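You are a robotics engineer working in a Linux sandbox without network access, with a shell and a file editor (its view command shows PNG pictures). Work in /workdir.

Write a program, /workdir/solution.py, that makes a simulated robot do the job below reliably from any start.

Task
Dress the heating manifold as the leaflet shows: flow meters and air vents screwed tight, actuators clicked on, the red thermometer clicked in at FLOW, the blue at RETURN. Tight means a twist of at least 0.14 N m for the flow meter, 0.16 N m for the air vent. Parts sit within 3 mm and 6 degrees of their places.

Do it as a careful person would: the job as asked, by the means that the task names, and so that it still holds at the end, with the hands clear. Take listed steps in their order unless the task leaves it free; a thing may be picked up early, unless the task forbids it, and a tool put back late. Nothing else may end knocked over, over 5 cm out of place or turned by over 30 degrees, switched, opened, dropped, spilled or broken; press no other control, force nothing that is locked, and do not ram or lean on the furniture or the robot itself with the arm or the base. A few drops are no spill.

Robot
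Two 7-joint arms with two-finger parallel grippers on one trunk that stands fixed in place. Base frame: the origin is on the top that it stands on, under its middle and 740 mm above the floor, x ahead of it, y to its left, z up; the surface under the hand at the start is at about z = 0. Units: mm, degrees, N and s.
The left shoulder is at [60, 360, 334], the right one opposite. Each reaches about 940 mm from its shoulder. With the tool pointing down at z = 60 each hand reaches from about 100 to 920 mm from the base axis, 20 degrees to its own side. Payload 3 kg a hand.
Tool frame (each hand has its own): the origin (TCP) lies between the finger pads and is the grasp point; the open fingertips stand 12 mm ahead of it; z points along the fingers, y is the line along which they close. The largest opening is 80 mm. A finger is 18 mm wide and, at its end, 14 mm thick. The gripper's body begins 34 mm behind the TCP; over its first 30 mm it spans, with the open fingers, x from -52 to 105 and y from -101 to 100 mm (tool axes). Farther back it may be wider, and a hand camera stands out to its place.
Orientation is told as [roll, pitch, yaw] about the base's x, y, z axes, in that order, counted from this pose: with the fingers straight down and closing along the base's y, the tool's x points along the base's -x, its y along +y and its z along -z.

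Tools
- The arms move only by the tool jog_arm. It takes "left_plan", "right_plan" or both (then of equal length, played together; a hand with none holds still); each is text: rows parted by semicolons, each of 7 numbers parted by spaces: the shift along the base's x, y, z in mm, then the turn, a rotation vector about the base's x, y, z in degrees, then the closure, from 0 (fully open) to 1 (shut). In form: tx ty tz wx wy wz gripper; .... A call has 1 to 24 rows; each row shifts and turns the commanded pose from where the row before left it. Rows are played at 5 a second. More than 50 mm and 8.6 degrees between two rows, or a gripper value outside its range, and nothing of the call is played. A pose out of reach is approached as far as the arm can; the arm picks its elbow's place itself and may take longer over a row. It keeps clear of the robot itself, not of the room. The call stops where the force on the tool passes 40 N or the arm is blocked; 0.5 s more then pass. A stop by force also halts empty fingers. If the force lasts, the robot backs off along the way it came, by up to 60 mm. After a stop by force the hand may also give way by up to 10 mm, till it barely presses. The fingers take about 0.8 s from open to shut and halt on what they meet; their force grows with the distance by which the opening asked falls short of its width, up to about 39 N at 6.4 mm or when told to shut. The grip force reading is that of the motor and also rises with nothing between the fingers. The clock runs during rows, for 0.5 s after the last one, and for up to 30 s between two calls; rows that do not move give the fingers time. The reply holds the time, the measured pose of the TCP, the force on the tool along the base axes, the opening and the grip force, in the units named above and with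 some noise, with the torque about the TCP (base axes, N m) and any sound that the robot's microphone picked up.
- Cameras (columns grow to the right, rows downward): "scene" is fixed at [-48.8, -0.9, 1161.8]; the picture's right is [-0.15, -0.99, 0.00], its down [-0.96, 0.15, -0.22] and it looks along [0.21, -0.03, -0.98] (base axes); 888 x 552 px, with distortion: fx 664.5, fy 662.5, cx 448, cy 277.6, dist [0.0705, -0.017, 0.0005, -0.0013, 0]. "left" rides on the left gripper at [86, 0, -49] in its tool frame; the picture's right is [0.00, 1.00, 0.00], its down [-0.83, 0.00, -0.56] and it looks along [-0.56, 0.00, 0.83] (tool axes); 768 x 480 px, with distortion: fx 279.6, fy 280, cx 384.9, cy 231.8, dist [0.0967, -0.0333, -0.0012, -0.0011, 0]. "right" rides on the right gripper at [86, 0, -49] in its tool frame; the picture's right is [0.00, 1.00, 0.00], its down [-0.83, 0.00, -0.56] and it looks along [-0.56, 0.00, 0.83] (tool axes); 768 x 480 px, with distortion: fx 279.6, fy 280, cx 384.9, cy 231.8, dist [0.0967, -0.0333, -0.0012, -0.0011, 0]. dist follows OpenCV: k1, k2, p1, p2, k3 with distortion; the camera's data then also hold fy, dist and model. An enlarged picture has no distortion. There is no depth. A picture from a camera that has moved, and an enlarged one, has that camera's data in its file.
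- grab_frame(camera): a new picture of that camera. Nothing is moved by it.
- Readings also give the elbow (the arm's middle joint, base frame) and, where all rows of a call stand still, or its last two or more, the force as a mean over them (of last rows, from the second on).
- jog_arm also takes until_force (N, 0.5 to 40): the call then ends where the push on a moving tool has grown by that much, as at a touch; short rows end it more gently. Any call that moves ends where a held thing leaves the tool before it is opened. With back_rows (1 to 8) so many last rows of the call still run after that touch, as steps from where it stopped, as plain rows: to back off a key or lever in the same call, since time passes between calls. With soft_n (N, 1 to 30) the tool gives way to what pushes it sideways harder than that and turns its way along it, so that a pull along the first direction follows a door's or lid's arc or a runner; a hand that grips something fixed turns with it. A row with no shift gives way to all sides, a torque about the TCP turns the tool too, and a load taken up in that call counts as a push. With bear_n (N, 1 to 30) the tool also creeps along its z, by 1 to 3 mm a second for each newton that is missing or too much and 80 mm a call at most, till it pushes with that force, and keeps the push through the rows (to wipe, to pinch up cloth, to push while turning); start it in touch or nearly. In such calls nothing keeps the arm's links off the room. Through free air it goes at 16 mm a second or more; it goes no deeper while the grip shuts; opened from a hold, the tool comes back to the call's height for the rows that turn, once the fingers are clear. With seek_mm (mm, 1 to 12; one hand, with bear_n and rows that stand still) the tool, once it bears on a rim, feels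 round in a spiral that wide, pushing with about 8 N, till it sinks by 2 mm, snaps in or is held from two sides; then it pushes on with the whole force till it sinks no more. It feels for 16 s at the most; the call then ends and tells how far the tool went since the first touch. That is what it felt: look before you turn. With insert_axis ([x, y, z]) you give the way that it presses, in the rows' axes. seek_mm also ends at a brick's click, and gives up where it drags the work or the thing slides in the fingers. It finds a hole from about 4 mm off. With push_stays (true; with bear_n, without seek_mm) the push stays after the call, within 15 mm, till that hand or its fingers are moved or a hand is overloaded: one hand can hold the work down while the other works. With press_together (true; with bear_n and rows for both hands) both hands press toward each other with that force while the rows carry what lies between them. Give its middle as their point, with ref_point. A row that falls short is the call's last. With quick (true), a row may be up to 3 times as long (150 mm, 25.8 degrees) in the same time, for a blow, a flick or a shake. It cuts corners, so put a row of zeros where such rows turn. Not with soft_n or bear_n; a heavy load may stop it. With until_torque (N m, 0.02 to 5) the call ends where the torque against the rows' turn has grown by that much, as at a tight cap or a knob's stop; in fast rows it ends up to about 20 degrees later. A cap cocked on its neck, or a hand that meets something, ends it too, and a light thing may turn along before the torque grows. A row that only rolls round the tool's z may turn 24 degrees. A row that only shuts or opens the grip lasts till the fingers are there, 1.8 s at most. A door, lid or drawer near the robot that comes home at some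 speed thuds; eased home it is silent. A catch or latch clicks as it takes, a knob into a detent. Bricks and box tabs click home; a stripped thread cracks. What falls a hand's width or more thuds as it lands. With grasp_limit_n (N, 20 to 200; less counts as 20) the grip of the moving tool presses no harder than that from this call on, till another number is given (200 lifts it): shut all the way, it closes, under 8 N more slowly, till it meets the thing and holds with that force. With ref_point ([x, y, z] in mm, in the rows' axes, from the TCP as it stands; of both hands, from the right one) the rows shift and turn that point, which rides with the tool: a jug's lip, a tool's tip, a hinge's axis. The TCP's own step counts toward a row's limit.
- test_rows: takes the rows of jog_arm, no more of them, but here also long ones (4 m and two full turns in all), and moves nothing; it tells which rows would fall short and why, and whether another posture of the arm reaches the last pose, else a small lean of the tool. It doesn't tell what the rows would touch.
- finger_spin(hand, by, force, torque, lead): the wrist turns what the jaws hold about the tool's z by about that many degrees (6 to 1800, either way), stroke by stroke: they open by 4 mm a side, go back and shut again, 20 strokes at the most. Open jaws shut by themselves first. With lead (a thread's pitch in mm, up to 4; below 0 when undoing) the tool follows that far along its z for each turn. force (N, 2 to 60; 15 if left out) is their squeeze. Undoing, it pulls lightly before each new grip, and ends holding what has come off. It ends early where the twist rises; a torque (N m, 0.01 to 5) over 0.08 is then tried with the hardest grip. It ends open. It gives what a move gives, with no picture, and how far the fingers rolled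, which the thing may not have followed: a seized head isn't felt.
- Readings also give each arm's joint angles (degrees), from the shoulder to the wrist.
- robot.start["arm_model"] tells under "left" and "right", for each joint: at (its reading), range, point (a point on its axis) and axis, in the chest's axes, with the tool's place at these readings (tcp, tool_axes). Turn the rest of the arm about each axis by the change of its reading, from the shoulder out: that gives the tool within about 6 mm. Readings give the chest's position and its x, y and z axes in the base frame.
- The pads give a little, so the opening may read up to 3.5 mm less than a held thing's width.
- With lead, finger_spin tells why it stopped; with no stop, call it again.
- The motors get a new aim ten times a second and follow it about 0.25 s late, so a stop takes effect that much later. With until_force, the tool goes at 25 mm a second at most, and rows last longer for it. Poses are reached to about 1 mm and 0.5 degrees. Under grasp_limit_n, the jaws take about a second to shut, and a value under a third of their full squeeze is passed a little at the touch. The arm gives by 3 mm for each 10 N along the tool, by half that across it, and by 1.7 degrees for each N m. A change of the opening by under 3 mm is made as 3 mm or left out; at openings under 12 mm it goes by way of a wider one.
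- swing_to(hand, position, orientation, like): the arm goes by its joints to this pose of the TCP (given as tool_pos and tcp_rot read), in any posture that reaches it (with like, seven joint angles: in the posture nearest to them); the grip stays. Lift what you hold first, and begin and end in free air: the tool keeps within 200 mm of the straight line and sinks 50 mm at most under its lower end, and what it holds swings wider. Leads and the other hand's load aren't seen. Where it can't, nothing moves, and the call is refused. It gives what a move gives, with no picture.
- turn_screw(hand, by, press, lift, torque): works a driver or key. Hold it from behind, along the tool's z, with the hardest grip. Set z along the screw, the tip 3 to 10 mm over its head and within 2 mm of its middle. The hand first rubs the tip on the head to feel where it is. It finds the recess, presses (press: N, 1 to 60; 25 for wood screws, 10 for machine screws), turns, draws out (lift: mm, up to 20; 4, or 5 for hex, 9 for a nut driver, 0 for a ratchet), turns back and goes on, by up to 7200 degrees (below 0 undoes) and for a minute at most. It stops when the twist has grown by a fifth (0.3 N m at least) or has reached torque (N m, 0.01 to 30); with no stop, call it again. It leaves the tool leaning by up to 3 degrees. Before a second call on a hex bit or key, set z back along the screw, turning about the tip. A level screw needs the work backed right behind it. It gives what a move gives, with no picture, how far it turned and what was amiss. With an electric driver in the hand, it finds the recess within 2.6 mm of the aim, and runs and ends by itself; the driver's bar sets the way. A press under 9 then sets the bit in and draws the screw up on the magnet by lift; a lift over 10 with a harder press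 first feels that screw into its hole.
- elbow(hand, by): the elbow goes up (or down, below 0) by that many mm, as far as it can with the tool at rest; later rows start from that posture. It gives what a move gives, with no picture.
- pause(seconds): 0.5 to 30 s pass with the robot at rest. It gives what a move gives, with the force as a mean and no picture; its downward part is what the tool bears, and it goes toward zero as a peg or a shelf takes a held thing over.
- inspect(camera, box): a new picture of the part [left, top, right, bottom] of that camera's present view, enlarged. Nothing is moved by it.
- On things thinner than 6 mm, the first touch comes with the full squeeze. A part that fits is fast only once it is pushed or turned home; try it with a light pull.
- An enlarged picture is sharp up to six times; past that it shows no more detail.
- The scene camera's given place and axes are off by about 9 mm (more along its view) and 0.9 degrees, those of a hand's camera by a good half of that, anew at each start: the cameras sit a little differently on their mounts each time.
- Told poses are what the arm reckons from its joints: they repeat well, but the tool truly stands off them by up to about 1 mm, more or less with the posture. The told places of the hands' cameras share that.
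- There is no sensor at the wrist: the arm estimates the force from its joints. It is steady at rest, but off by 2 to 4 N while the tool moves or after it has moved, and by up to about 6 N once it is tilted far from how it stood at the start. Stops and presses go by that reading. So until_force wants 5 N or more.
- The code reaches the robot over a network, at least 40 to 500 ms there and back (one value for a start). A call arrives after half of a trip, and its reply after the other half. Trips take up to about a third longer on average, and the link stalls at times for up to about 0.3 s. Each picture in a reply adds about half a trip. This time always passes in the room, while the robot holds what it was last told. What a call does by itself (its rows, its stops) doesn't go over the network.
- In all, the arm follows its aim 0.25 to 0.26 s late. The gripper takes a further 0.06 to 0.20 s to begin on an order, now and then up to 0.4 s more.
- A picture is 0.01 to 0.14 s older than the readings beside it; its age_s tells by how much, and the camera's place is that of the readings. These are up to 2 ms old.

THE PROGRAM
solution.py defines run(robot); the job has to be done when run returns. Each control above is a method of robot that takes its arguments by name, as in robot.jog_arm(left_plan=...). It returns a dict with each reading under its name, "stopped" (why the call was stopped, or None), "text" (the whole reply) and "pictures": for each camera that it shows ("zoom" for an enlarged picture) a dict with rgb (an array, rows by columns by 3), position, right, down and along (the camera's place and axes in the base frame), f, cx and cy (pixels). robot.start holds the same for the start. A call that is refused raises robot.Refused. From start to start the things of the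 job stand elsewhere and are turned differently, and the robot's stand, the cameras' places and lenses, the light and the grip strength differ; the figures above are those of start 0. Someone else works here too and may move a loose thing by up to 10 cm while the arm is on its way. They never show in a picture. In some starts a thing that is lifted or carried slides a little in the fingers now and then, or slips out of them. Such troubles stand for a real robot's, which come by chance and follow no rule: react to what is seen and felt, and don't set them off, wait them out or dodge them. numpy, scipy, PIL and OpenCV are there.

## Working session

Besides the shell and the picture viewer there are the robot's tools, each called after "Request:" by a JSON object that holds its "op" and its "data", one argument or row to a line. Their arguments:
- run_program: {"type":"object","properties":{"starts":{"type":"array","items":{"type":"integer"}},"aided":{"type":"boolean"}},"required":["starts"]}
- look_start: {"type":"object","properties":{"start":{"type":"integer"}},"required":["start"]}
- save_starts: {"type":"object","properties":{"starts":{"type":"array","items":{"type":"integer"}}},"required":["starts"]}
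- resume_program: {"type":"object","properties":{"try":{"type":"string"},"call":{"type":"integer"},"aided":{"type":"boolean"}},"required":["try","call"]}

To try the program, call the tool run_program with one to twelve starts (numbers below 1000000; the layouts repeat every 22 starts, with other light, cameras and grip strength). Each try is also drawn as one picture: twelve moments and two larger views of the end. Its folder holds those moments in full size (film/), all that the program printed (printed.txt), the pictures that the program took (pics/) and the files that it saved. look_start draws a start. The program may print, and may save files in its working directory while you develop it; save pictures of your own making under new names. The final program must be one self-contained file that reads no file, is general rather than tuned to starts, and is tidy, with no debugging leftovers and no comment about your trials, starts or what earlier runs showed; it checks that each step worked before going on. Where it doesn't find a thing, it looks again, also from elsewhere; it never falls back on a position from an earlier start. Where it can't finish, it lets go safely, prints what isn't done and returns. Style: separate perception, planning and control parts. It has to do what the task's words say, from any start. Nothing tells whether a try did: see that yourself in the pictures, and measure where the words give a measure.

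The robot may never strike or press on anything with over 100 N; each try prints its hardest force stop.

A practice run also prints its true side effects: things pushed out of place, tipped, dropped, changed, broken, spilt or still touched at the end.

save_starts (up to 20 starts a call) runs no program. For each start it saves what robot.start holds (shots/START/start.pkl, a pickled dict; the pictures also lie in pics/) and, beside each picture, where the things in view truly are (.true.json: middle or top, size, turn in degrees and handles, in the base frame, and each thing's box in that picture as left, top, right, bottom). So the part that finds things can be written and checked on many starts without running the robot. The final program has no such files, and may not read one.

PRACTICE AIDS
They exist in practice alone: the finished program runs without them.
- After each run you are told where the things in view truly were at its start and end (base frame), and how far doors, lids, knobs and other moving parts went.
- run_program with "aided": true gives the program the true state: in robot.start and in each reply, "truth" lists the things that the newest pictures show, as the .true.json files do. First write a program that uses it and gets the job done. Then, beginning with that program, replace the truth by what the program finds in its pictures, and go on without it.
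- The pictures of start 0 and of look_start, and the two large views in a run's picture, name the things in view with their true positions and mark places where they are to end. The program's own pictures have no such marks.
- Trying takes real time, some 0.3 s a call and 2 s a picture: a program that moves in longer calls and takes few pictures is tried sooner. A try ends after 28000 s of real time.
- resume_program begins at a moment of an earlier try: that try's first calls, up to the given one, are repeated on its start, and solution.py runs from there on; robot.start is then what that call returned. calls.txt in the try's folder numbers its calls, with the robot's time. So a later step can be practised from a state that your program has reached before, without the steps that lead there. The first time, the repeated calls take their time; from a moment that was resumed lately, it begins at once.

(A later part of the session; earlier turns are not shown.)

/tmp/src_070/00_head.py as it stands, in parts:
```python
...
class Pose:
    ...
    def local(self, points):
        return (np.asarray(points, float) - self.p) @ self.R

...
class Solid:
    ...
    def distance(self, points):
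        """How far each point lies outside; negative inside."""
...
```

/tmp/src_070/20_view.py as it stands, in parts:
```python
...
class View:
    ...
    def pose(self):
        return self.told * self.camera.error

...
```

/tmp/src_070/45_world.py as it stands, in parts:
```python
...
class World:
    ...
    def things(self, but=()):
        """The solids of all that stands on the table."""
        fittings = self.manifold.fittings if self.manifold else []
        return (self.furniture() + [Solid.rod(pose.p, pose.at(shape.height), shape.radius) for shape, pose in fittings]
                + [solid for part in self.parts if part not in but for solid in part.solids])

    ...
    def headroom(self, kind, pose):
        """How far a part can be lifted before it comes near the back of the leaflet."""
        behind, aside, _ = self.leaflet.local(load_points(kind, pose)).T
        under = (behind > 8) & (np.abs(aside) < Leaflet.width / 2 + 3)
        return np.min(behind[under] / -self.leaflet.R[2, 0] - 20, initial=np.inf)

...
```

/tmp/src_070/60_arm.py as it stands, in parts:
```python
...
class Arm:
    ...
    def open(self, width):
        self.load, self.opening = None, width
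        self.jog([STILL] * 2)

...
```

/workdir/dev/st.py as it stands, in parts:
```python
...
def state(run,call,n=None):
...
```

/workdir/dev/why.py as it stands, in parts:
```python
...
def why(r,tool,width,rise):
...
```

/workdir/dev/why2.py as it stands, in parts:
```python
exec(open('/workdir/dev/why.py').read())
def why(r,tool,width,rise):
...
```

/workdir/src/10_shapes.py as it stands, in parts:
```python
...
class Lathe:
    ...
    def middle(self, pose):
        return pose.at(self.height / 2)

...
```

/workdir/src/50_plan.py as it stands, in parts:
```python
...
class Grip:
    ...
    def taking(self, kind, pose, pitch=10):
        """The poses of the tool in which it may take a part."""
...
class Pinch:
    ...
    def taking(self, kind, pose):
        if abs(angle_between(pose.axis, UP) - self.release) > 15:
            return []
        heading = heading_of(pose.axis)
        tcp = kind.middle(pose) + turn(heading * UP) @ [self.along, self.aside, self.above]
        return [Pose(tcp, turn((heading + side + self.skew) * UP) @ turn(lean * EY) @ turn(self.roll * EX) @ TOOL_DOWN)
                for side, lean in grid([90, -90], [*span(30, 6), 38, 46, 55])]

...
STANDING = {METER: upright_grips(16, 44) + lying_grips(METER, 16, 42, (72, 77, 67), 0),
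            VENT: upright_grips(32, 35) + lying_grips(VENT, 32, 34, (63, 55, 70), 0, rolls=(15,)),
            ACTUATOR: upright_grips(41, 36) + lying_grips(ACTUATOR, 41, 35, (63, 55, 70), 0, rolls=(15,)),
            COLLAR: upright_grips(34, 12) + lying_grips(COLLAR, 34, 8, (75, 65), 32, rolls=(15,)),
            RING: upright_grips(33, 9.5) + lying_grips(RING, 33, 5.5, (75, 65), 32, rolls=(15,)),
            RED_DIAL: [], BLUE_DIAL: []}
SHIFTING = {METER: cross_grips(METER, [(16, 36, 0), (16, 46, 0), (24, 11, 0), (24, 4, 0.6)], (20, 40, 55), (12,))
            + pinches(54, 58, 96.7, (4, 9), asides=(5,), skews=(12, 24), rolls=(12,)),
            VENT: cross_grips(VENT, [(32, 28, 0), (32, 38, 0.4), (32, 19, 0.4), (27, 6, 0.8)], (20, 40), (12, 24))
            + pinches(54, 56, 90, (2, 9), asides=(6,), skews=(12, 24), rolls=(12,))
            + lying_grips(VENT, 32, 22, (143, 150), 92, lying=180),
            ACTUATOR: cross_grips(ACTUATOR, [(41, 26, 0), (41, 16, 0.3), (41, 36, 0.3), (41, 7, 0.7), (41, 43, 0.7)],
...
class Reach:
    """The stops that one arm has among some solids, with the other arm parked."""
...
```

View /workdir/runs/071_start110/film.png

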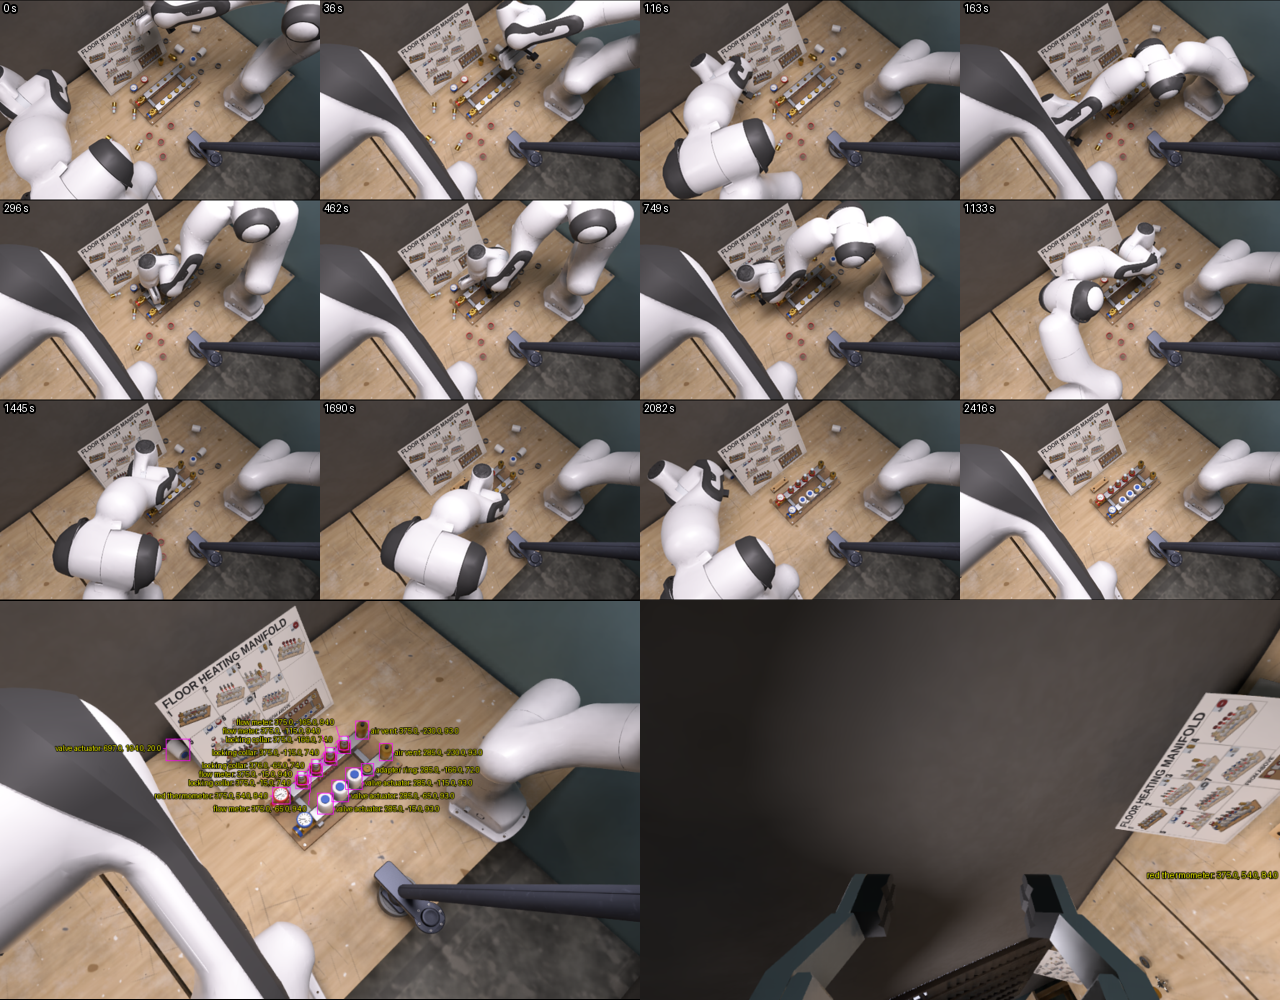

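```bash
cd /workdir && cat src/50_plan.py
```

```text
@dataclass(frozen=True)
class Grip:
    """Fingers across a part: its width between them, the height on its axis where they meet it, how far they lean
    from the axis (the camera goes toward the top) and how far ahead of the TCP the axis passes.
    On a lying part they may come down skewed about the vertical, to swing it into line as they shut, or rolled
    about its axis. On the table the part is let go with its axis at the tilt of release."""

    width: float
    height: float
    tilt: float = 0.0
    ahead: float = 0.0
    release: float = 0.0
    skew: float = 0.0
    roll: float = 0.0
    risk: float = 0.0

    @cached_property
    def held(self):
        """The part's pose in the tool's frame."""
        R = turn(self.tilt * EY) @ TOOL_DOWN
        return Pose(self.height * UP - self.ahead * R[:, 2], R).inverse()

    @property
    def straddle(self):
        """The opening at which the fingers first touch the part."""
        skew = np.radians(abs(self.skew))
        return self.width / np.cos(skew) + 18 * np.tan(skew)

    @property
    def cost(self):
        """Besides its own risk, a grip is less sure if it is skewed, slanted or shallow."""
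        slant = abs(np.sin(np.radians(2 * self.tilt))) / 4
        return self.risk + (abs(self.skew) + abs(self.roll)) / 50 + slant + ramp(self.ahead, 6, 12)

    def taking(self, kind, pose, pitch=10):
        """The poses of the tool in which it may take a part."""
        if abs(pose.axis[2]) > 0.95:
            spins = () if self.skew or self.roll else range(0, 360, pitch)
        else:
            side = unit(np.cross(pose.axis, UP))
            pose = Pose(pose.p, np.column_stack([np.cross(side, pose.axis), side, pose.axis]))
            spins = (self.roll, self.roll + 180)
        tools = [pose * Pose(np.zeros(3), turn(spin * UP)) * self.held.inverse() for spin in spins]
        return [tool.turned(turn(self.skew * UP), tool.p) for tool in tools]

    def leaving(self, kind, taken, spot, heading):
        """The part's pose as it is let go at a spot, and the poses of the tool that have it there."""
        goal = kind.resting(spot, heading, self.release)
        return goal, replace(self, skew=0.0, roll=0.0).taking(kind, goal, 20)


@dataclass(frozen=True)
class Pinch:
    """Fingers that close along a part that lies at a tilt, from its length down to a width, with the TCP ahead of
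    the part's middle, above it and to its side. A leaning thermometer rises onto its rim between them."""

    width: float
    length: float
    release: float
    along: float
    above: float
    aside: float
    skew: float
    roll: float
    risk: float

    @property
    def straddle(self):
        return self.length + (abs(self.skew) + abs(self.roll)) / 3

    @property
    def cost(self):
        return self.risk + abs(self.aside) / 20 + abs(self.skew) / 50 + abs(self.roll) / 30

    def taking(self, kind, pose):
        if abs(angle_between(pose.axis, UP) - self.release) > 15:
            return []
        heading = heading_of(pose.axis)
        tcp = kind.middle(pose) + turn(heading * UP) @ [self.along, self.aside, self.above]
        return [Pose(tcp, turn((heading + side + self.skew) * UP) @ turn(lean * EY) @ turn(self.roll * EX) @ TOOL_DOWN)
                for side, lean in grid([90, -90], [*span(30, 6), 38, 46, 55])]

    def leaving(self, kind, taken, spot, heading):
        goal = kind.resting(spot, heading, self.release)
        return goal, [tool for tool in self.taking(kind, goal) if np.allclose(
            turn(-heading * UP) @ tool.R, turn(-heading_of(taken[0].axis) * UP) @ taken[1].R, atol=0.01)]


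class Hook:
    """The tip of the lower of two wide open fingers, set into a standing ring or collar to draw it over the table."""

    straddle, cost = 78, 0.0

    @cached_property
    def sets(self):
        """Poses of the tool, from the middle of the part's top, in which the tip goes well into the bore."""
        tips, tools = np.vstack([solid.surface(1) for solid in fingers(80)[::4]]), []
        for pitch, roll in grid((-30, -20, 0, 20, 35, 48), (-32, -20, -8, 8, 20, 32)):
            R = turn(pitch * EY) @ turn(roll * EX) @ TOOL_DOWN
            points = np.float32(tips @ R.T)
            for rim in points[:, 2].min() + np.arange(8, 4, -0.5):
                middle, radius = cv2.minEnclosingCircle(points[points[:, 2] < rim, :2])
                if radius < 11.2:
                    tools.append(Pose(-np.r_[middle, rim], R))
                    break
        return tools

    def taking(self, kind, pose):
        if kind not in (RING, COLLAR) or pose.axis[2] < 0.95:
            return []
        return [Pose(pose.at(kind.height), turn(yaw * UP)) * tool for yaw in range(0, 360, 8) for tool in self.sets]


def ground_room(lean, above, roll=0.0, width=0.0):
    """How far to draw a leaning hand back from a point so that it stays clear of the ground below that point."""
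    lean, roll = np.radians(np.abs([lean, roll]))
    lowest = max(12 + 9 * np.tan(lean) + (width / 2 + 18) * np.tan(roll), 52 * np.tan(lean) - 45)
    return max(0.0, lowest - (above - 1.6) / np.cos(lean) / np.cos(roll))


def upright_grips(width, height, ground=0.0):
    """Grips on a standing part. The flattest ones reach in closest to the arms' bases, and are never held low."""
    places = [(tilt, height, 0.0) for tilt in (0, 15, -15, 25, -25, 35, 45)]
    places += [(55, max(height, 16.3), 0.0), (55, max(height, 14.3), 0.8)]
    return [Grip(width, at, tilt, ground_room(tilt, at - ground), risk=risk) for tilt, at, risk in places]


def either_way(*values):
    return (0, *values, *-np.array(values))


def lying_grips(kind, width, height, tilts, release, lying=None, skews=(), rolls=(), risk=0.0):
    """Grips on a part that rests at a tilt, its usual one unless another is given."""
    rests = [kind.tilts[0] if lying is None else lying, release]
    above = [kind.resting(np.zeros(3), 0, rest).at(height)[2] for rest in rests]
    return [Grip(width, height, tilt, max(ground_room(rests[0] - abs(tilt), above[0], roll, width),
                                          ground_room(rests[1] - abs(tilt), above[1])), release, skew, roll, risk)
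            for skew, roll, tilt in grid(either_way(*skews), either_way(*rolls), tilts)]


def cross_grips(kind, places, skews, rolls):
    """Grips with which a lying part is moved as it lies, at some places given by width, height and risk."""
    tilts = (90, -90, 70, -70, 110, -110, 130, -50, 145, -35)
    grips = [grip for width, height, risk in places
             for grip in lying_grips(kind, width, height, tilts, kind.tilts[0], None, skews, rolls, risk)]
    return [grip for grip in grips if grip.ahead < 13 and grip.straddle < 77]


def pinches(width, length, release, heights, along=0.0, asides=(), skews=(12,), rolls=(), risk=0.8):
    return [Pinch(width, length, release, along, *place, risk)
            for place in grid(heights, either_way(*asides), either_way(*skews), either_way(*rolls))]


# Grips with which a part can be fitted, put on its foot elsewhere, and laid down elsewhere; the best come first.
FITTING = {METER: [Grip(16, 44)], VENT: [Grip(32, 37)], COLLAR: [Grip(34, 20)], RING: [Grip(33, 14)],
           ACTUATOR: [Grip(41, 38)], **{kind: upright_grips(40, 28, 18.4) + [Grip(40, 25, 60, 3)] for kind in DIALS}}
STANDING = {METER: upright_grips(16, 44) + lying_grips(METER, 16, 42, (72, 77, 67), 0),
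            VENT: upright_grips(32, 35) + lying_grips(VENT, 32, 34, (63, 55, 70), 0, rolls=(15,)),
            ACTUATOR: upright_grips(41, 36) + lying_grips(ACTUATOR, 41, 35, (63, 55, 70), 0, rolls=(15,)),
            COLLAR: upright_grips(34, 12) + lying_grips(COLLAR, 34, 8, (75, 65), 32, rolls=(15,)),
            RING: upright_grips(33, 9.5) + lying_grips(RING, 33, 5.5, (75, 65), 32, rolls=(15,)),
            RED_DIAL: [], BLUE_DIAL: []}
SHIFTING = {METER: cross_grips(METER, [(16, 36, 0), (16, 46, 0), (24, 11, 0), (24, 4, 0.6)], (20, 40, 55), (12,))
            + pinches(54, 58, 96.7, (4, 9), asides=(5,), skews=(12, 24), rolls=(12,)),
            VENT: cross_grips(VENT, [(32, 28, 0), (32, 38, 0.4), (32, 19, 0.4), (27, 6, 0.8)], (20, 40), (12, 24))
            + pinches(54, 56, 90, (2, 9), asides=(6,), skews=(12, 24), rolls=(12,))
            + lying_grips(VENT, 32, 22, (143, 150), 92, lying=180),
            ACTUATOR: cross_grips(ACTUATOR, [(41, 26, 0), (41, 16, 0.3), (41, 36, 0.3), (41, 7, 0.7), (41, 43, 0.7)],
                                  (20, 35), (12, 24))
            + pinches(34, 56, 90, (-6,), asides=(6, 12), skews=(12, 24), rolls=(12,))
            + pinches(34, 56, 90, (0, 5), asides=(6, 12), skews=(12, 24), rolls=(12,), risk=1.5)
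            + lying_grips(ACTUATOR, 41, 16, (143, 150), 95, lying=180)
            + lying_grips(ACTUATOR, 41, 16, (180, 160, 200), 180, lying=180, risk=1.5),
            COLLAR: cross_grips(COLLAR, [(34, 8, 0)], (), (15,)) + pinches(16, 20, 90, (5, 18)),
            RING: cross_grips(RING, [(33, 5.5, 0)], (), (15,)) + pinches(11, 16, 90, (5, 18)),
            **{kind: lying_grips(kind, 40, 25, (48, -48, 30, -30, 70, -70), 48.4)
               + pinches(14, 70, 48.4, (24.5,), along=22) + pinches(14, 70, 48.4, (27,), along=22, risk=1.4)
               + pinches(14, 22, 90, (18,), along=9)
               + lying_grips(kind, 40, 25, (155,), 100, lying=180) for kind in DIALS}}


@dataclass(eq=False)
class Seat:
    """Where a part ends, and the shape and pose of what it goes over or into there."""

    name: str
    kind: Kind
    pose: Pose
    guide: Lathe
    base: Pose
    part: Part = None

    @property
    def mouth(self):
        """How far above its place the part meets the guide."""
        return self.base.at(self.guide.height)[2] - self.pose.p[2]

    @property
    def drop(self):
        """How far above its place the part is let go: a flow meter is longer than the fingers."""
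        return 5.0 if self.kind is COLLAR else 0.0


def leaflet_steps(manifold):
    """All seats, in the leaflet's order."""
    bars = {"FLOW": manifold.FLOW, "RETURN": manifold.RETURN}

    def row(kind, guide, bar):
        bases = [manifold.on_bar(bars[bar], y) for y in manifold.CIRCUITS]
        return [Seat(f"{kind.name} {i}", kind, base, guide, base) for i, base in enumerate(bases, 1)]

    def end(kind, guide, bar, y, height):
        return Seat(f"{kind.name} at {bar}", kind, manifold.on_bar(bars[bar], y, height), guide,
                    manifold.on_bar(bars[bar], y))

    return [*row(METER, manifold.METER_STUD, "FLOW"),
            *(end(VENT, manifold.VENT_STUD, bar, manifold.VENT_END, 0.0) for bar in bars),
            *row(COLLAR, METER, "FLOW"),
            *(end(kind, manifold.WELL, bar, manifold.WELL_END, 1.6) for kind, bar in zip((RED_DIAL, BLUE_DIAL), bars)),
            *row(RING, manifold.VALVE, "RETURN"), *row(ACTUATOR, RING, "RETURN")]


@dataclass
class Stop:
    """A pose of the tool that is reached straight down from a posture above it, with the jaws at an opening."""

    tool: Pose
    rise: float
    joints: np.ndarray
    opening: float
    cost: float

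    @property
    def hover(self):
        return self.tool.shifted(self.rise * UP)


@dataclass
class Move:
    """One part is taken up and brought to a goal, where it is let go: its seat, or a better place on the table."""

    side: str
    part: Part
    grip: Grip | Pinch | Hook
    pick: Stop
    goal: Pose
    put: Stop
    seat: Seat = None

    @property
    def held(self):
        return self.put.tool.inverse() * self.goal

    @property
    def strain(self):
        """How hard the part is to take."""
        return self.pick.cost + self.grip.cost

    @property
    def cost(self):
        return self.strain + self.put.cost


class Reach:
    """The stops that one arm has among some solids, with the other arm parked."""

    RISE = 65.0

    def __init__(self, world, side, solids):
        self.side, self.chain, self.barred = side, world.chains[side], world.barred[side]
        self.for_arm, self.for_hand = world.obstacles(side, solids, parked=True)
        self.headroom = cache(world.headroom)

    def _clearance(self, points, rise):
        """The gap that points keep beside things on their way down; negative if they touch something at its end."""
        if points[:, 2].min() < 1 or self.for_hand.gap(points, far=1) < 1:
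            return -1.0
        return self.for_hand.gap(np.vstack([points + up * UP for up in (6, rise / 2, rise)]), far=14)

    def room(self, tool, width, rise=RISE):
        """The gap that the hand keeps on its way down, and the widest play of its jaws; None if it touches."""
        if tool.axis[2] > -0.25 or any(tool.is_near(barred, 15, angle) for barred, angle in self.barred):
            return None
        body = self._clearance(tool(HAND_POINTS), rise)
        for play in (14, 8, 5, 2):
            if width + play <= 80 and body > play / 3:
                room = min(body, self._clearance(tool(finger_points(round(width + play))), rise))
                if room > play / 3:
                    return room, play
        return None

    def _stop(self, tool, opening, rise, cost):
        low = self.chain.solve(tool)
        high = None if low is None else self.chain.solve(tool.shifted(rise * UP), low)
        if high is None or np.abs(high - low).max() > 35:
            return None
        gap = min(arm_gaps(self.chain, q, self.for_arm).min() for q in (low, high))
        awkward = max(self.chain.awkwardness(q) for q in (low, high))
        if gap < 10 or awkward > 3:
            return None
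        return Stop(tool, rise, high, opening, cost + awkward + ramp(gap, 35, 10) / 2 + abs(low[6] + 45) / 600)

    def stop(self, tools, width, rise=RISE):
        """The easiest stop at one of some poses of the tool, round something of a width; None if there is none."""
        best, stride = None, len(tools) // 18 + 1
        for batch in (tools[i::stride] for i in range(stride)):
            if best and best.cost < 0.4:
                break
            free = [(ramp(room[0], 14, 2) + 4 / room[1] - 0.3, width + room[1], tool)
                    for tool in batch if (room := self.room(tool, width, rise))]
            for cost, opening, tool in sorted(free, key=lambda entry: entry[0]):
                if best and best.cost < cost + 0.15:
                    break
                stop = self._stop(tool, opening, rise, cost)
                if stop and (best is None or stop.cost < best.cost):
                    best = stop
        return best

    def narrowness(self, tool, way):
        """Grows as the body of the hand passes close to something on a straight way from a pose."""
        hand = np.vstack([tool(HAND_POINTS) + share * way for share in np.linspace(0, 1, 12)])
        return 3 * ramp(self.for_hand.gap(hand, far=8), 8, 1)

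    def take(self, grip, kind, pose):
        """The easiest stop at which a grip takes a part from a pose."""
        if np.linalg.norm((pose.p - self.chain.shoulder)[:2]) > 920:
            return None
        return self.stop(grip.taking(kind, pose), grip.straddle, np.clip(self.headroom(kind, pose), 20, self.RISE))

    def free_spots(self, near):
        """Places on the table with room round them, those near a point and in easy reach first."""
        spots = grid(np.arange(180, 620, 50), np.arange(-550, 551, 50), [0])
        room = np.min([solid.distance(spots + 12 * UP) for solid in self.for_hand.solids]
                      + [np.linalg.norm((spots - tool.p)[:, :2], axis=1) for tool, _ in self.barred], 0)
        reach = np.linalg.norm((spots - self.chain.shoulder)[:, :2], axis=1)
        cost = np.linalg.norm(spots - near, axis=1) / 400 + np.abs(reach - 440) / 150 + 2 * ramp(room, 130, 55)
        order = np.argsort(cost)
        return [tuple(spot) for spot in spots[order][room[order] > 55]]


class Planner:
    """Chooses the next move toward filling a seat: fit a part, else stand one up, else shift one into the open.
    If the seat's turn has not come yet, the seats before it count as filled by then."""

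    def __init__(self, world, seat, before=()):
        self.world, self.seat = world, seat
        coming = [solid for earlier in before for solid in Part(earlier.kind, earlier.pose).solids]
        gone = [part for kind in {earlier.kind for earlier in before} - {seat.kind} for part in world.loose(kind)]
        self.now = cache(lambda side, part: Reach(world, side, world.things([part])))
        self.then = cache(lambda side, part: Reach(world, side, world.things([part, *gone]) + coming))
        self.has_spot = cache(lambda side, part, grip: any(self._puts(side, part, grip, (part.pose, None))))
        self.seating, self.handy = cache(self.seating), cache(self.handy)

    def seating(self, side, part, grip):
        """The stop at which an arm has a part over the seat; to screw it on, the hand needs room to roll both ways."""
        seat, reach = self.seat, self.then(side, part)
        tools = grip.taking(seat.kind, seat.pose.shifted(seat.drop * UP), 4)
        if seat.kind in SCREWED:
            free = np.array([bool(reach.room(tool, grip.width)) for tool in tools])
            tools = list(itertools.compress(tools, np.all([np.roll(free, by) for by in range(-5, 6)], 0)))
        return reach.stop(tools, grip.width, seat.mouth - seat.drop + 48)

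    def least_seating_cost(self, part):
        least = np.inf
        for grip, side in itertools.product(FITTING[part.kind], HANDS):
            if least > 0.8 and (put := self.seating(side, part, grip)):
                least = min(least, put.cost)
        return least

    def fits(self, part, pose):
        """Ways to fit a part from a pose; more slanted grips are tried only while none is easy."""
        moves, goal = [], self.seat.pose.shifted(self.seat.drop * UP)
        for grip in FITTING[part.kind]:
            for side in HANDS:
                pick = self.then(side, part).take(grip, part.kind, pose)
                if pick and (put := self.seating(side, part, grip)):
                    moves.append(Move(side, part, grip, pick, goal, put, self.seat))
            if any(move.cost < 1.2 for move in moves):
                break
        return moves

    def picks(self, grips, part, pose, reach):
        """The easiest ways to take a part up with one of some grips, a few for each arm."""
        ways = []
        for side in HANDS:
            found = []
            for grip in sorted(grips, key=lambda grip: grip.cost):
                if sum(strain < grip.cost + 0.2 for strain, *_ in found) >= 3:
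                    break
                if pick := reach(side, part).take(grip, part.kind, pose):
                    found.append((pick.cost + grip.cost, side, grip, pick))
            ways += sorted(found, key=lambda entry: entry[0])[:3]
        return sorted(ways, key=lambda entry: entry[0])

    def handy(self, part, spot, heading, tilt):
        """Whether a part that rests at a spot is easy to fit from there, or to turn further toward its foot."""
        pose = part.kind.resting(spot, heading, tilt)
        limit = self.least_seating_cost(part) + 1.2
        if any(move.pick.cost < 1 and move.put.cost < limit for move in self.fits(part, pose)):
            return True
        onward = [grip for grip in (SHIFTING if tilt == 180 else STANDING)[part.kind] if grip.release < tilt]
        return any(pick.cost < 1 and self.has_spot(side, part, grip)
                   for _, side, grip, pick in self.picks(onward, part, pose, self.then))

    def _puts(self, side, part, grip, taken):
        """The poses at handy spots in which an arm can let a part go, each with its stop.
        Taken holds the poses of the part and of the tool as it is picked up."""
        reach, tilt = self.now(side, part), part.kind.settled(grip.release)
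        headings = range(0, 360, 45) if grip.release % 180 else (0,)
        for spot, heading in itertools.product(reach.free_spots(taken[0].p)[:20 if tilt % 180 else 50], headings):
            goal, tools = grip.leaving(part.kind, taken, spot, heading)
            put = reach.stop(tools, grip.straddle)
            if put and put.cost < 1.6 and self.handy(part, spot, heading if tilt else 0, tilt):
                yield goal, put

    def _relocations(self, grips, part, pose):
        """Ways to bring a part to a handy spot with the easiest of some grips that will do."""
        moves = []
        for _, side, grip, pick in self.picks(grips, part, pose, self.now):
            for goal, put in itertools.islice(self._puts(side, part, grip, (pose, pick.tool)), 5):
                moves.append(Move(side, part, grip, pick, goal, put))
                if put.cost < 0.7:
                    break
            if moves:
                break
        return moves

    def stands(self, part, pose):
        return self._relocations(STANDING[part.kind], part, pose)

    def shifts(self, part, pose):
        return self._relocations(SHIFTING[part.kind], part, pose)

    def _better_places(self, part):
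        """Short, free shifts over the table after which a part is easy to take, the best first."""
        things, body, found = Obstacles(self.world.things([part])), load_points(part.kind, part.pose.shifted(UP)), []
        for length, heading in grid((35, 60, 90), range(0, 360, 30)):
            shift = length * direction(heading)
            if things.gap(np.vstack([body + share * shift for share in (0.25, 0.5, 0.75, 1)]), far=1) > 0:
                found.append((self.strain(part, part.pose.shifted(shift), 0.6) + length / 200, shift))
        return [shift for strain, shift in sorted(found, key=lambda entry: entry[0]) if strain < 2.1]

    def drag(self, part):
        """The easiest way to draw a part to a better place; None if there is none."""
        hook, picks, moves = Hook(), [], []
        for side, tool in itertools.product(HANDS, hook.taking(part.kind, part.pose)):
            if pick := self.now(side, part).stop([tool], hook.straddle):
                picks.append((pick.cost + self.now(side, part).narrowness(tool, pick.rise * UP), side, pick))
        for shift in self._better_places(part) if picks else ():
            for cost, side, pick in sorted(picks, key=lambda entry: entry[0])[:16]:
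                reach = self.now(side, part)
                halfway, put = (reach.stop([pick.tool.shifted(share * shift)], hook.straddle) for share in (0.5, 1))
                if halfway and put:
                    moves.append((cost + put.cost + reach.narrowness(pick.tool, shift),
                                  Move(side, part, hook, pick, part.pose.shifted(shift), put)))
            if len(moves) > 30:
                break
        return min(moves, key=lambda entry: entry[0])[1] if moves else None

    def next_move(self, parts, fitting=True):
        """The easiest move of one of the parts in a grip. One that has to be followed by others counts as harder."""
        found, unavoidable = [], self.least_seating_cost(parts[0])
        if np.isinf(unavoidable):
            return None
        for more, ways in ((-unavoidable, self.fits), (1.6, self.stands), (3.6, self.shifts))[not fitting:]:
            if any(extra + move.cost < more + 0.8 for extra, move in found):
                break
            found += [(more, move) for part in parts for move in ways(part, part.pose)]
        return min(found, key=lambda entry: entry[0] + entry[1].cost)[1] if found else None

    def strain(self, part, pose, enough):
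        """How hard a part will be to take from a pose when the seat's turn has come; less than enough is not sought."""
        least, kind = np.inf, part.kind
        for grip, side in itertools.product(FITTING[kind] + STANDING[kind] + SHIFTING[kind], HANDS):
            if least > max(enough, grip.cost):
                pick = self.then(side, part).take(grip, kind, pose)
                least = min(least, pick.cost + grip.cost) if pick else least
        return least


class Agenda:
    """Decides which part is moved next."""

    def __init__(self, world):
        self.world, self.seats = world, leaflet_steps(world.manifold)
        self.lasting, self.cleared = [], []

    @property
    def todo(self):
        return [seat for seat in self.seats if not seat.part]

    @property
    def undone(self):
        slack = [f"tightening the {seat.name}" for seat in self.seats if seat.part and seat.part.slack]
        return slack + [f"fitting the {seat.name}" for seat in self.todo]

    def _planner_for(self, kind):
        """A planner for the time at which the last part of a kind is fitted."""
        todo = self.todo
        last = max(i for i, seat in enumerate(todo) if seat.kind is kind)
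        return Planner(self.world, todo[last], todo[:last])

    def _unblocking(self, part):
        """A move for a loose neighbour of a part: the nearest of those that have been cleared away least often."""
        apart = {other: np.linalg.norm(other.middle - part.middle)
                 for other in self.world.parts if not other.seated and other is not part}
        for other in sorted(apart, key=lambda other: (self.cleared.count(other), apart[other])):
            if apart[other] < 200 and (move := self._planner_for(other.kind).next_move([other], fitting=False)):
                self.cleared.append(other)
                return move
        return None

    def _freeing(self, part):
        """A move toward freeing a part that no grip gets at: if it is not its neighbours' fault, it is dragged."""
        alone = copy.copy(self.world)
        alone.parts = [other for other in self.world.parts if other.seated or other is part]
        if Planner(alone, self.todo[0]).strain(part, part.pose, 2.5) <= 2.5 and (move := self._unblocking(part)):
            return move
        return self._planner_for(part.kind).drag(part) or self._unblocking(part)

    def _rescue(self):
        """A move for a part near the manifold that the parts still to be fitted would shut in."""
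        for part in self.world.parts:
            near = min(solid.distance(part.middle[None])[0] for solid in self.world.manifold.bars) < 130
            if near and not part.seated and part.pose not in self.lasting:
                planner = self._planner_for(part.kind)
                if planner.strain(part, part.pose, 1.6) <= 1.6:
                    self.lasting.append(part.pose)
                elif move := planner.next_move([part], fitting=False) or self._freeing(part):
                    return move
        return None

    def next_move(self):
        """The next move toward filling the first empty seat; None if there is none."""
        seat = self.todo[0]
        planner, parts = Planner(self.world, seat), self.world.loose(seat.kind)
        if perched := [part for part in parts if part.perched]:
            return planner.next_move(perched)
        if move := self._rescue() or (parts and planner.next_move(parts)):
            return move
        return next((move for part in parts if (move := self._freeing(part))), None)
```

```bash
cd /workdir && export OMP_NUM_THREADS=1 OPENBLAS_NUM_THREADS=1 && ls runs/071_start110/state* | tail -3 && cat dev/why.py | head -30; cat > /tmp/a1.py <<'E'
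exec(open('/workdir/dev/st.py').read())
w,A=state('071_start110',1080)
print('manifold',w.manifold.pose.p,'leaflet',w.leaflet.p,w.leaflet.R)
for p in w.parts:
    if not p.seated: print(p.kind.name,p.middle,p.pose.axis,'in leaflet frame',w.leaflet.local(p.middle), w.headroom(p.kind,p.pose))
E
python3 /tmp/a1.py; ls runs/071_start110/pics | tail -50 | tr '\n' ' '
```

```text
runs/071_start110/state0989.pkl
runs/071_start110/state1060.pkl
runs/071_start110/state1080.pkl
# why.py "[(layout,(x,y),filled)]"
exec(open('/workdir/dev/eval_plan.py').read().split("if __name__")[0])
from collections import Counter
def why(r,tool,width,rise):
    if tool.axis[2]>-.25: return 'up'
    P=tool(hand_points(round(width+5)))
    if P[:,2].min()<1: return 'table'
    Q=np.vstack([P,P+rise*UP,P+rise/2*UP])
    if r.room(tool,width,rise) is None:
        i=int(np.argmin([s.distance(Q).min() for s in r.for_hand.solids])); D=r.for_hand.solids[i].distance(Q); return 'hit%d@%s:%.0f'%(i,','.join('%d'%x for x in tool.local(P[D.argmin()%len(P)])),D.min())
    low=r.chain.solve(tool)
    if low is None: return 'ik'
    high=r.chain.solve(tool.shifted(rise*UP),low)
    if high is None or np.abs(high-low).max()>35: return 'ik2'
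    gap=min(arm_gaps(r.chain,q,r.for_arm).min() for q in (low,high)); aw=max(r.chain.awkwardness(q) for q in (low,high))
    if gap<8: return 'arm:%.0f'%gap
    return ('awk:%.1f'%-aw) if aw>3 else 'OK:%.1f'%-r._stop(tool,width,rise,0).cost
def plot(w,p,R=260):
    im=np.full((520,520,3),255,'u1'); c=p.middle; sc=260/R
    for s in w.things()+KEEP_OUT:
        P=s.surface(4 if s.half.max()<300 else 12); P=P[(P[:,2]>0)&(P[:,2]<200)]
        for q in P: cv2.circle(im,(int(260-(q[1]-c[1])*sc),int(260-(q[0]-c[0])*sc)),0,(int(q[2]),80,200-int(q[2])),-1)
    return im
def case(n,xy,filled):
    w=world_of(f'/workdir/dev/worlds/{n}.pkl'); p=min(w.parts,key=lambda p:np.linalg.norm(p.middle[:2]-xy)); S=leaflet_steps(w.manifold); done={s.kind for s in S[:filled]}
    w.parts=[q for q in w.parts if q is p or q.kind not in done|{p.kind}]+[Part(s.kind,s.pose,True) for s in S[:filled]]
    print('=====',n,p.kind.name,p.middle,'local',w.manifold.pose.local(p.middle),'axis',p.pose.axis,'leaflet',w.manifold.pose.local(w.leaflet.p)); IM.append(plot(w,p))
    for sd in HANDS:
        r=Reach(w,sd,w.things([p])); res=[]
        for T,tag in ((FITTING,'fit'),(STANDING,'stand'),(SHIFTING,'shift')):
manifold [285.08 -14.31   0.  ] leaflet [526.13 -57.     0.  ] [[ 0.87 -0.    0.5 ]
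 [ 0.    1.    0.  ]
 [-0.5   0.    0.87]]
actuator [697.1  165.62  20.5 ] [-0.98 -0.18  0.  ] in leaflet frame [138.06 222.4  103.38] 198.57622013549695
actuator [ 479.82 -502.94   26.5 ] [-0.  0.  1.] in leaflet frame [ -53.86 -445.88   -0.5 ] inf
844_zoom.json 844_zoom.png 845_zoom.json 845_zoom.png 851_zoom.json 851_zoom.png 859_zoom.json 859_zoom.png 868_zoom.json 868_zoom.png 873_zoom.json 873_zoom.png 879_zoom.json 879_zoom.png 890_zoom.json 890_zoom.png 891_zoom.json 891_zoom.png 897_zoom.json 897_zoom.png 905_zoom.json 905_zoom.png 916_zoom.json 916_zoom.png 921_zoom.json 921_zoom.png 928_zoom.json 928_zoom.png 937_zoom.json 937_zoom.png 938_zoom.json 938_zoom.png 945_zoom.json 945_zoom.png 951_zoom.json 951_zoom.png 961_zoom.json 961_zoom.png 962_zoom.json 962_zoom.png 970_zoom.json 970_zoom.png 977_zoom.json 977_zoom.png 986_zoom.json 986_zoom.png 991_zoom.json 991_zoom.png 999_zoom.json 999_zoom.png 
```

```bash
cd /workdir && export OMP_NUM_THREADS=1 OPENBLAS_NUM_THREADS=1 && cat > /tmp/a2.py <<'E'
exec(open('/workdir/dev/st.py').read())
from collections import Counter
src=open('/workdir/dev/why.py').read(); exec(src[src.index('def why'):src.index('def plot')])
w,A=state('071_start110',1080)
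p=[p for p in w.parts if not p.seated][0]; w.parts=[q for q in w.parts if q.seated or q is p]
r=Reach(w,'left',w.things([p]))
for i,s in enumerate(r.for_hand.solids):
    if s.distance(p.middle[None])[0]<150: print(i,s.pose.p,s.half,s.distance(p.middle[None]))
for T,tag in ((STANDING,'stand'),(SHIFTING,'shift')):
    for g in T[p.kind]:
        R=[why(r,t,g.straddle,65) for t in g.taking(p.kind,p.pose)]
        R=[x for x in R if x not in('up','table')]
        R.sort(key=lambda x:-float(x.split(':')[-1]) if ':' in x else -50)
        if R and (':' not in R[0] or float(R[0].split(':')[-1])>-25): print(tag,g,R[:2])
E
python3 /tmp/a2.py | cut -c1-220 | head -60; python3 - <<'E'
import glob,os,cv2,numpy as np
d='/workdir/runs/071_start110'
fs=sorted((f for f in glob.glob(d+'/pics/*.png') if '/000_' not in f),key=lambda f:int(os.path.basename(f).split('_')[0]))
fs=[f for f in fs if int(os.path.basename(f).split('_')[0])>1003 and 'left' in f]
print([os.path.basename(f) for f in fs])
sel=[fs[2],fs[9],fs[16],fs[23]] if len(fs)>23 else fs[:4]
I=[cv2.imread(f) for f in sel]
cv2.imwrite('/workdir/v/m.png',np.vstack([np.hstack(I[:2]),np.hstack(I[2:])]))
E
```

```text
19 [960.19 286.57 975.  ] [ 224.5 1200.  1025. ] [38.74]
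22 [603.37 -56.9  129.77] [  4. 215. 161.] [132.27]
23 [645.59 -56.85  56.9 ] [ 75. 135. 199.] [87.4]
stand Grip(width=41, height=35, tilt=np.float64(70.0), ahead=np.float64(0.2137588461932438), release=0, skew=np.float64(0.0), roll=np.float64(0.0), risk=0.0) ['hit23@20,-101,-107:-23']
stand Grip(width=41, height=35, tilt=np.float64(70.0), ahead=np.float64(4.769307715193381), release=0, skew=np.float64(0.0), roll=np.float64(15.0), risk=0.0) ['hit23@21,-101,-34:-8']
shift Grip(width=41, height=26, tilt=np.float64(90.0), ahead=0.0, release=90.0, skew=np.float64(0.0), roll=np.float64(0.0), risk=0) ['hit19@-52,-23,-82:-17']
shift Grip(width=41, height=26, tilt=np.float64(70.0), ahead=0.0, release=90.0, skew=np.float64(0.0), roll=np.float64(0.0), risk=0) ['hit23@20,-101,-107:-22']
shift Grip(width=41, height=26, tilt=np.float64(90.0), ahead=np.float64(0.8611903813468018), release=90.0, skew=np.float64(0.0), roll=np.float64(12.0), risk=0) ['hit19@-52,-23,-45:-15']
shift Grip(width=41, height=26, tilt=np.float64(70.0), ahead=np.float64(2.8968643442390416), release=90.0, skew=np.float64(0.0), roll=np.float64(12.0), risk=0) ['hit23@21,-101,-34:-10']
shift Grip(width=41, height=26, tilt=np.float64(90.0), ahead=np.float64(8.452678720614362), release=90.0, skew=np.float64(0.0), roll=np.float64(24.0), risk=0) ['hit19@-51,-23,-44:-13']
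shift Grip(width=41, height=26, tilt=np.float64(90.0), ahead=0.0, release=90.0, skew=np.float64(-20.0), roll=np.float64(0.0), risk=0) ['hit19@-52,23,-82:-17']
shift Grip(width=41, height=26, tilt=np.float64(70.0), ahead=0.0, release=90.0, skew=np.float64(-20.0), roll=np.float64(0.0), risk=0) ['hit23@-21,-101,-34:-13']
shift Grip(width=41, height=26, tilt=np.float64(-50.0), ahead=0.0, release=90.0, skew=np.float64(-20.0), roll=np.float64(0.0), risk=0) ['hit23@21,101,-33:-11']
shift Grip(width=41, height=26, tilt=np.float64(-35.0), ahead=0.0, release=90.0, skew=np.float64(-20.0), roll=np.float64(0.0), risk=0) ['hit23@21,101,-33:-9']
shift Grip(width=41, height=26, tilt=np.float64(90.0), ahead=0.0, release=90.0, skew=np.float64(-35.0), roll=np.float64(0.0), risk=0) ['hit19@-21,101,-108:-23']
shift Grip(width=41, height=26, tilt=np.float64(70.0), ahead=0.0, release=90.0, skew=np.float64(-35.0), roll=np.float64(0.0), risk=0) ['hit19@-20,101,-34:-12']
shift Grip(width=41, height=26, tilt=np.float64(-50.0), ahead=0.0, release=90.0, skew=np.float64(-35.0), roll=np.float64(0.0), risk=0) ['hit19@94,-12,-48:-4']
shift Grip(width=41, height=26, tilt=np.float64(-35.0), ahead=0.0, release=90.0, skew=np.float64(-35.0), roll=np.float64(0.0), risk=0) ['hit22@21,100,-107:-4']
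shift Grip(width=41, height=16, tilt=np.float64(70.0), ahead=0.0, release=90.0, skew=np.float64(0.0), roll=np.float64(0.0), risk=0.3) ['hit23@20,-101,-107:-20']
shift Grip(width=41, height=16, tilt=np.float64(70.0), ahead=np.float64(2.8968643442390416), release=90.0, skew=np.float64(0.0), roll=np.float64(12.0), risk=0.3) ['hit23@21,-101,-34:-8']
shift Grip(width=41, height=16, tilt=np.float64(90.0), ahead=np.float64(8.452678720614362), release=90.0, skew=np.float64(0.0), roll=np.float64(24.0), risk=0.3) ['hit19@-51,-23,-44:-23']
shift Grip(width=41, height=16, tilt=np.float64(70.0), ahead=0.0, release=90.0, skew=np.float64(-20.0), roll=np.float64(0.0), risk=0.3) ['hit23@-21,-101,-34:-12']
shift Grip(width=41, height=16, tilt=np.float64(-50.0), ahead=0.0, release=90.0, skew=np.float64(-20.0), roll=np.float64(0.0), risk=0.3) ['hit19@94,-12,-48:-14']
shift Grip(width=41, height=16, tilt=np.float64(-35.0), ahead=0.0, release=90.0, skew=np.float64(-20.0), roll=np.float64(0.0), risk=0.3) ['hit23@21,101,-33:-8']
shift Grip(width=41, height=16, tilt=np.float64(70.0), ahead=0.0, release=90.0, skew=np.float64(-35.0), roll=np.float64(0.0), risk=0.3) ['hit19@-20,101,-34:-21']
shift Grip(width=41, height=16, tilt=np.float64(-50.0), ahead=0.0, release=90.0, skew=np.float64(-35.0), roll=np.float64(0.0), risk=0.3) ['hit19@94,-12,-48:-14']
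shift Grip(width=41, height=16, tilt=np.float64(-35.0), ahead=0.0, release=90.0, skew=np.float64(-35.0), roll=np.float64(0.0), risk=0.3) ['hit19@9,-49,12:-6']
shift Grip(width=41, height=36, tilt=np.float64(90.0), ahead=0.0, release=90.0, skew=np.float64(0.0), roll=np.float64(0.0), risk=0.3) ['hit23@21,-101,-108:-17']
shift Grip(width=41, height=36, tilt=np.float64(70.0), ahead=0.0, release=90.0, skew=np.float64(0.0), roll=np.float64(0.0), risk=0.3) ['hit23@20,-101,-107:-24']
shift Grip(width=41, height=36, tilt=np.float64(90.0), ahead=np.float64(0.8611903813467983), release=90.0, skew=np.float64(0.0), roll=np.float64(12.0), risk=0.3) ['hit23@21,-101,-34:-8']
shift Grip(width=41, height=36, tilt=np.float64(70.0), ahead=np.float64(2.896864344239038), release=90.0, skew=np.float64(0.0), roll=np.float64(12.0), risk=0.3) ['hit23@21,-101,-34:-12']
shift Grip(width=41, height=36, tilt=np.float64(90.0), ahead=np.float64(8.452678720614355), release=90.0, skew=np.float64(0.0), roll=np.float64(24.0), risk=0.3) ['hit19@-51,-23,-45:-3']
shift Grip(width=41, height=36, tilt=np.float64(90.0), ahead=0.0, release=90.0, skew=np.float64(20.0), roll=np.float64(0.0), risk=0.3) ['hit19@-21,-101,-108:-21']
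shift Grip(width=41, height=36, tilt=np.float64(90.0), ahead=0.0, release=90.0, skew=np.float64(-20.0), roll=np.float64(0.0), risk=0.3) ['hit23@-20,-101,-108:-17']
shift Grip(width=41, height=36, tilt=np.float64(70.0), ahead=0.0, release=90.0, skew=np.float64(-20.0), roll=np.float64(0.0), risk=0.3) ['hit23@-21,-101,-34:-15']
shift Grip(width=41, height=36, tilt=np.float64(-50.0), ahead=0.0, release=90.0, skew=np.float64(-20.0), roll=np.float64(0.0), risk=0.3) ['hit23@21,101,-33:-13']
shift Grip(width=41, height=36, tilt=np.float64(-35.0), ahead=0.0, release=90.0, skew=np.float64(-20.0), roll=np.float64(0.0), risk=0.3) ['hit23@21,101,-33:-11']
shift Grip(width=41, height=36, tilt=np.float64(90.0), ahead=0.0, release=90.0, skew=np.float64(-35.0), roll=np.float64(0.0), risk=0.3) ['hit23@-20,-101,-108:-15']
shift Grip(width=41, height=36, tilt=np.float64(70.0), ahead=0.0, release=90.0, skew=np.float64(-35.0), roll=np.float64(0.0), risk=0.3) ['hit23@-21,-101,-33:-9']
shift Grip(width=41, height=36, tilt=np.float64(-50.0), ahead=0.0, release=90.0, skew=np.float64(-35.0), roll=np.float64(0.0), risk=0.3) ['hit22@-20,50,-80:-4']
shift Grip(width=41, height=36, tilt=np.float64(-35.0), ahead=0.0, release=90.0, skew=np.float64(-35.0), roll=np.float64(0.0), risk=0.3) ['hit22@20,80,-89:-4']
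shift Grip(width=41, height=7, tilt=np.float64(70.0), ahead=0.0, release=90.0, skew=np.float64(0.0), roll=np.float64(0.0), risk=0.7) ['hit23@20,-101,-107:-19']
shift Grip(width=41, height=7, tilt=np.float64(-50.0), ahead=0.0, release=90.0, skew=np.float64(0.0), roll=np.float64(0.0), risk=0.7) ['hit23@-21,101,-108:-24']
shift Grip(width=41, height=7, tilt=np.float64(70.0), ahead=np.float64(2.8968643442390416), release=90.0, skew=np.float64(0.0), roll=np.float64(12.0), risk=0.7) ['hit19@-51,-23,-44:-14']
shift Grip(width=41, height=7, tilt=np.float64(70.0), ahead=0.0, release=90.0, skew=np.float64(-20.0), roll=np.float64(0.0), risk=0.7) ['hit19@-51,22,-45:-17']
shift Grip(width=41, height=7, tilt=np.float64(-50.0), ahead=0.0, release=90.0, skew=np.float64(-20.0), roll=np.float64(0.0), risk=0.7) ['hit19@94,-12,-48:-23']
shift Grip(width=41, height=7, tilt=np.float64(-35.0), ahead=0.0, release=90.0, skew=np.float64(-20.0), roll=np.float64(0.0), risk=0.7) ['hit23@21,101,-33:-6']
shift Grip(width=41, height=7, tilt=np.float64(-50.0), ahead=0.0, release=90.0, skew=np.float64(-35.0), roll=np.float64(0.0), risk=0.7) ['hit19@94,-12,-48:-23']
shift Grip(width=41, height=7, tilt=np.float64(-35.0), ahead=0.0, release=90.0, skew=np.float64(-35.0), roll=np.float64(0.0), risk=0.7) ['hit19@9,-49,12:-15']
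shift Grip(width=41, height=43, tilt=np.float64(90.0), ahead=0.0, release=90.0, skew=np.float64(0.0), roll=np.float64(0.0), risk=0.7) ['hit23@21,-101,-108:-19']
shift Grip(width=41, height=43, tilt=np.float64(90.0), ahead=np.float64(0.8611903813467983), release=90.0, skew=np.float64(0.0), roll=np.float64(12.0), risk=0.7) ['hit23@21,-101,-34:-9']
shift Grip(width=41, height=43, tilt=np.float64(70.0), ahead=np.float64(2.896864344239038), release=90.0, skew=np.float64(0.0), roll=np.float64(12.0), risk=0.7) ['hit23@21,-101,-34:-13']
shift Grip(width=41, height=43, tilt=np.float64(-70.0), ahead=np.float64(2.896864344239038), release=90.0, skew=np.float64(0.0), roll=np.float64(12.0), risk=0.7) ['hit19@108,12,-69:-19']
shift Grip(width=41, height=43, tilt=np.float64(90.0), ahead=np.float64(8.452678720614355), release=90.0, skew=np.float64(0.0), roll=np.float64(24.0), risk=0.7) ['arm:-17']
shift Grip(width=41, height=43, tilt=np.float64(90.0), ahead=0.0, release=90.0, skew=np.float64(20.0), roll=np.float64(0.0), risk=0.7) ['hit19@-21,-101,-108:-14']
shift Grip(width=41, height=43, tilt=np.float64(90.0), ahead=0.0, release=90.0, skew=np.float64(-20.0), roll=np.float64(0.0), risk=0.7) ['hit23@-20,-101,-108:-19']
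shift Grip(width=41, height=43, tilt=np.float64(70.0), ahead=0.0, release=90.0, skew=np.float64(-20.0), roll=np.float64(0.0), risk=0.7) ['hit23@-21,-101,-34:-16']
shift Grip(width=41, height=43, tilt=np.float64(-70.0), ahead=0.0, release=90.0, skew=np.float64(-20.0), roll=np.float64(0.0), risk=0.7) ['hit19@108,-12,-69:-24']
shift Grip(width=41, height=43, tilt=np.float64(-50.0), ahead=0.0, release=90.0, skew=np.float64(-20.0), roll=np.float64(0.0), risk=0.7) ['hit23@21,101,-33:-14']
shift Grip(width=41, height=43, tilt=np.float64(-35.0), ahead=0.0, release=90.0, skew=np.float64(-20.0), roll=np.float64(0.0), risk=0.7) ['hit23@21,101,-33:-12']
['1064_left.png', '1067_left.png', '1071_left.png', '1074_left.png', '1078_left.png', '1081_left.png', '1084_left.png', '1088_left.png', '1092_left.png', '1169_left.png', '1172_left.png', '1175_left.png', '1178_left.png', '1181_left.png', '1185_left.png', '1189_left.png', '1219_left.png', '1222_left.png', '1225_left.png', '1229_left.png', '1232_left.png', '1236_left.png', '1240_left.png', '1270_left.png', '1273_left.png', '1277_left.png', '1280_left.png', '1283_left.png', '1287_left.png', '1291_left.png']
```

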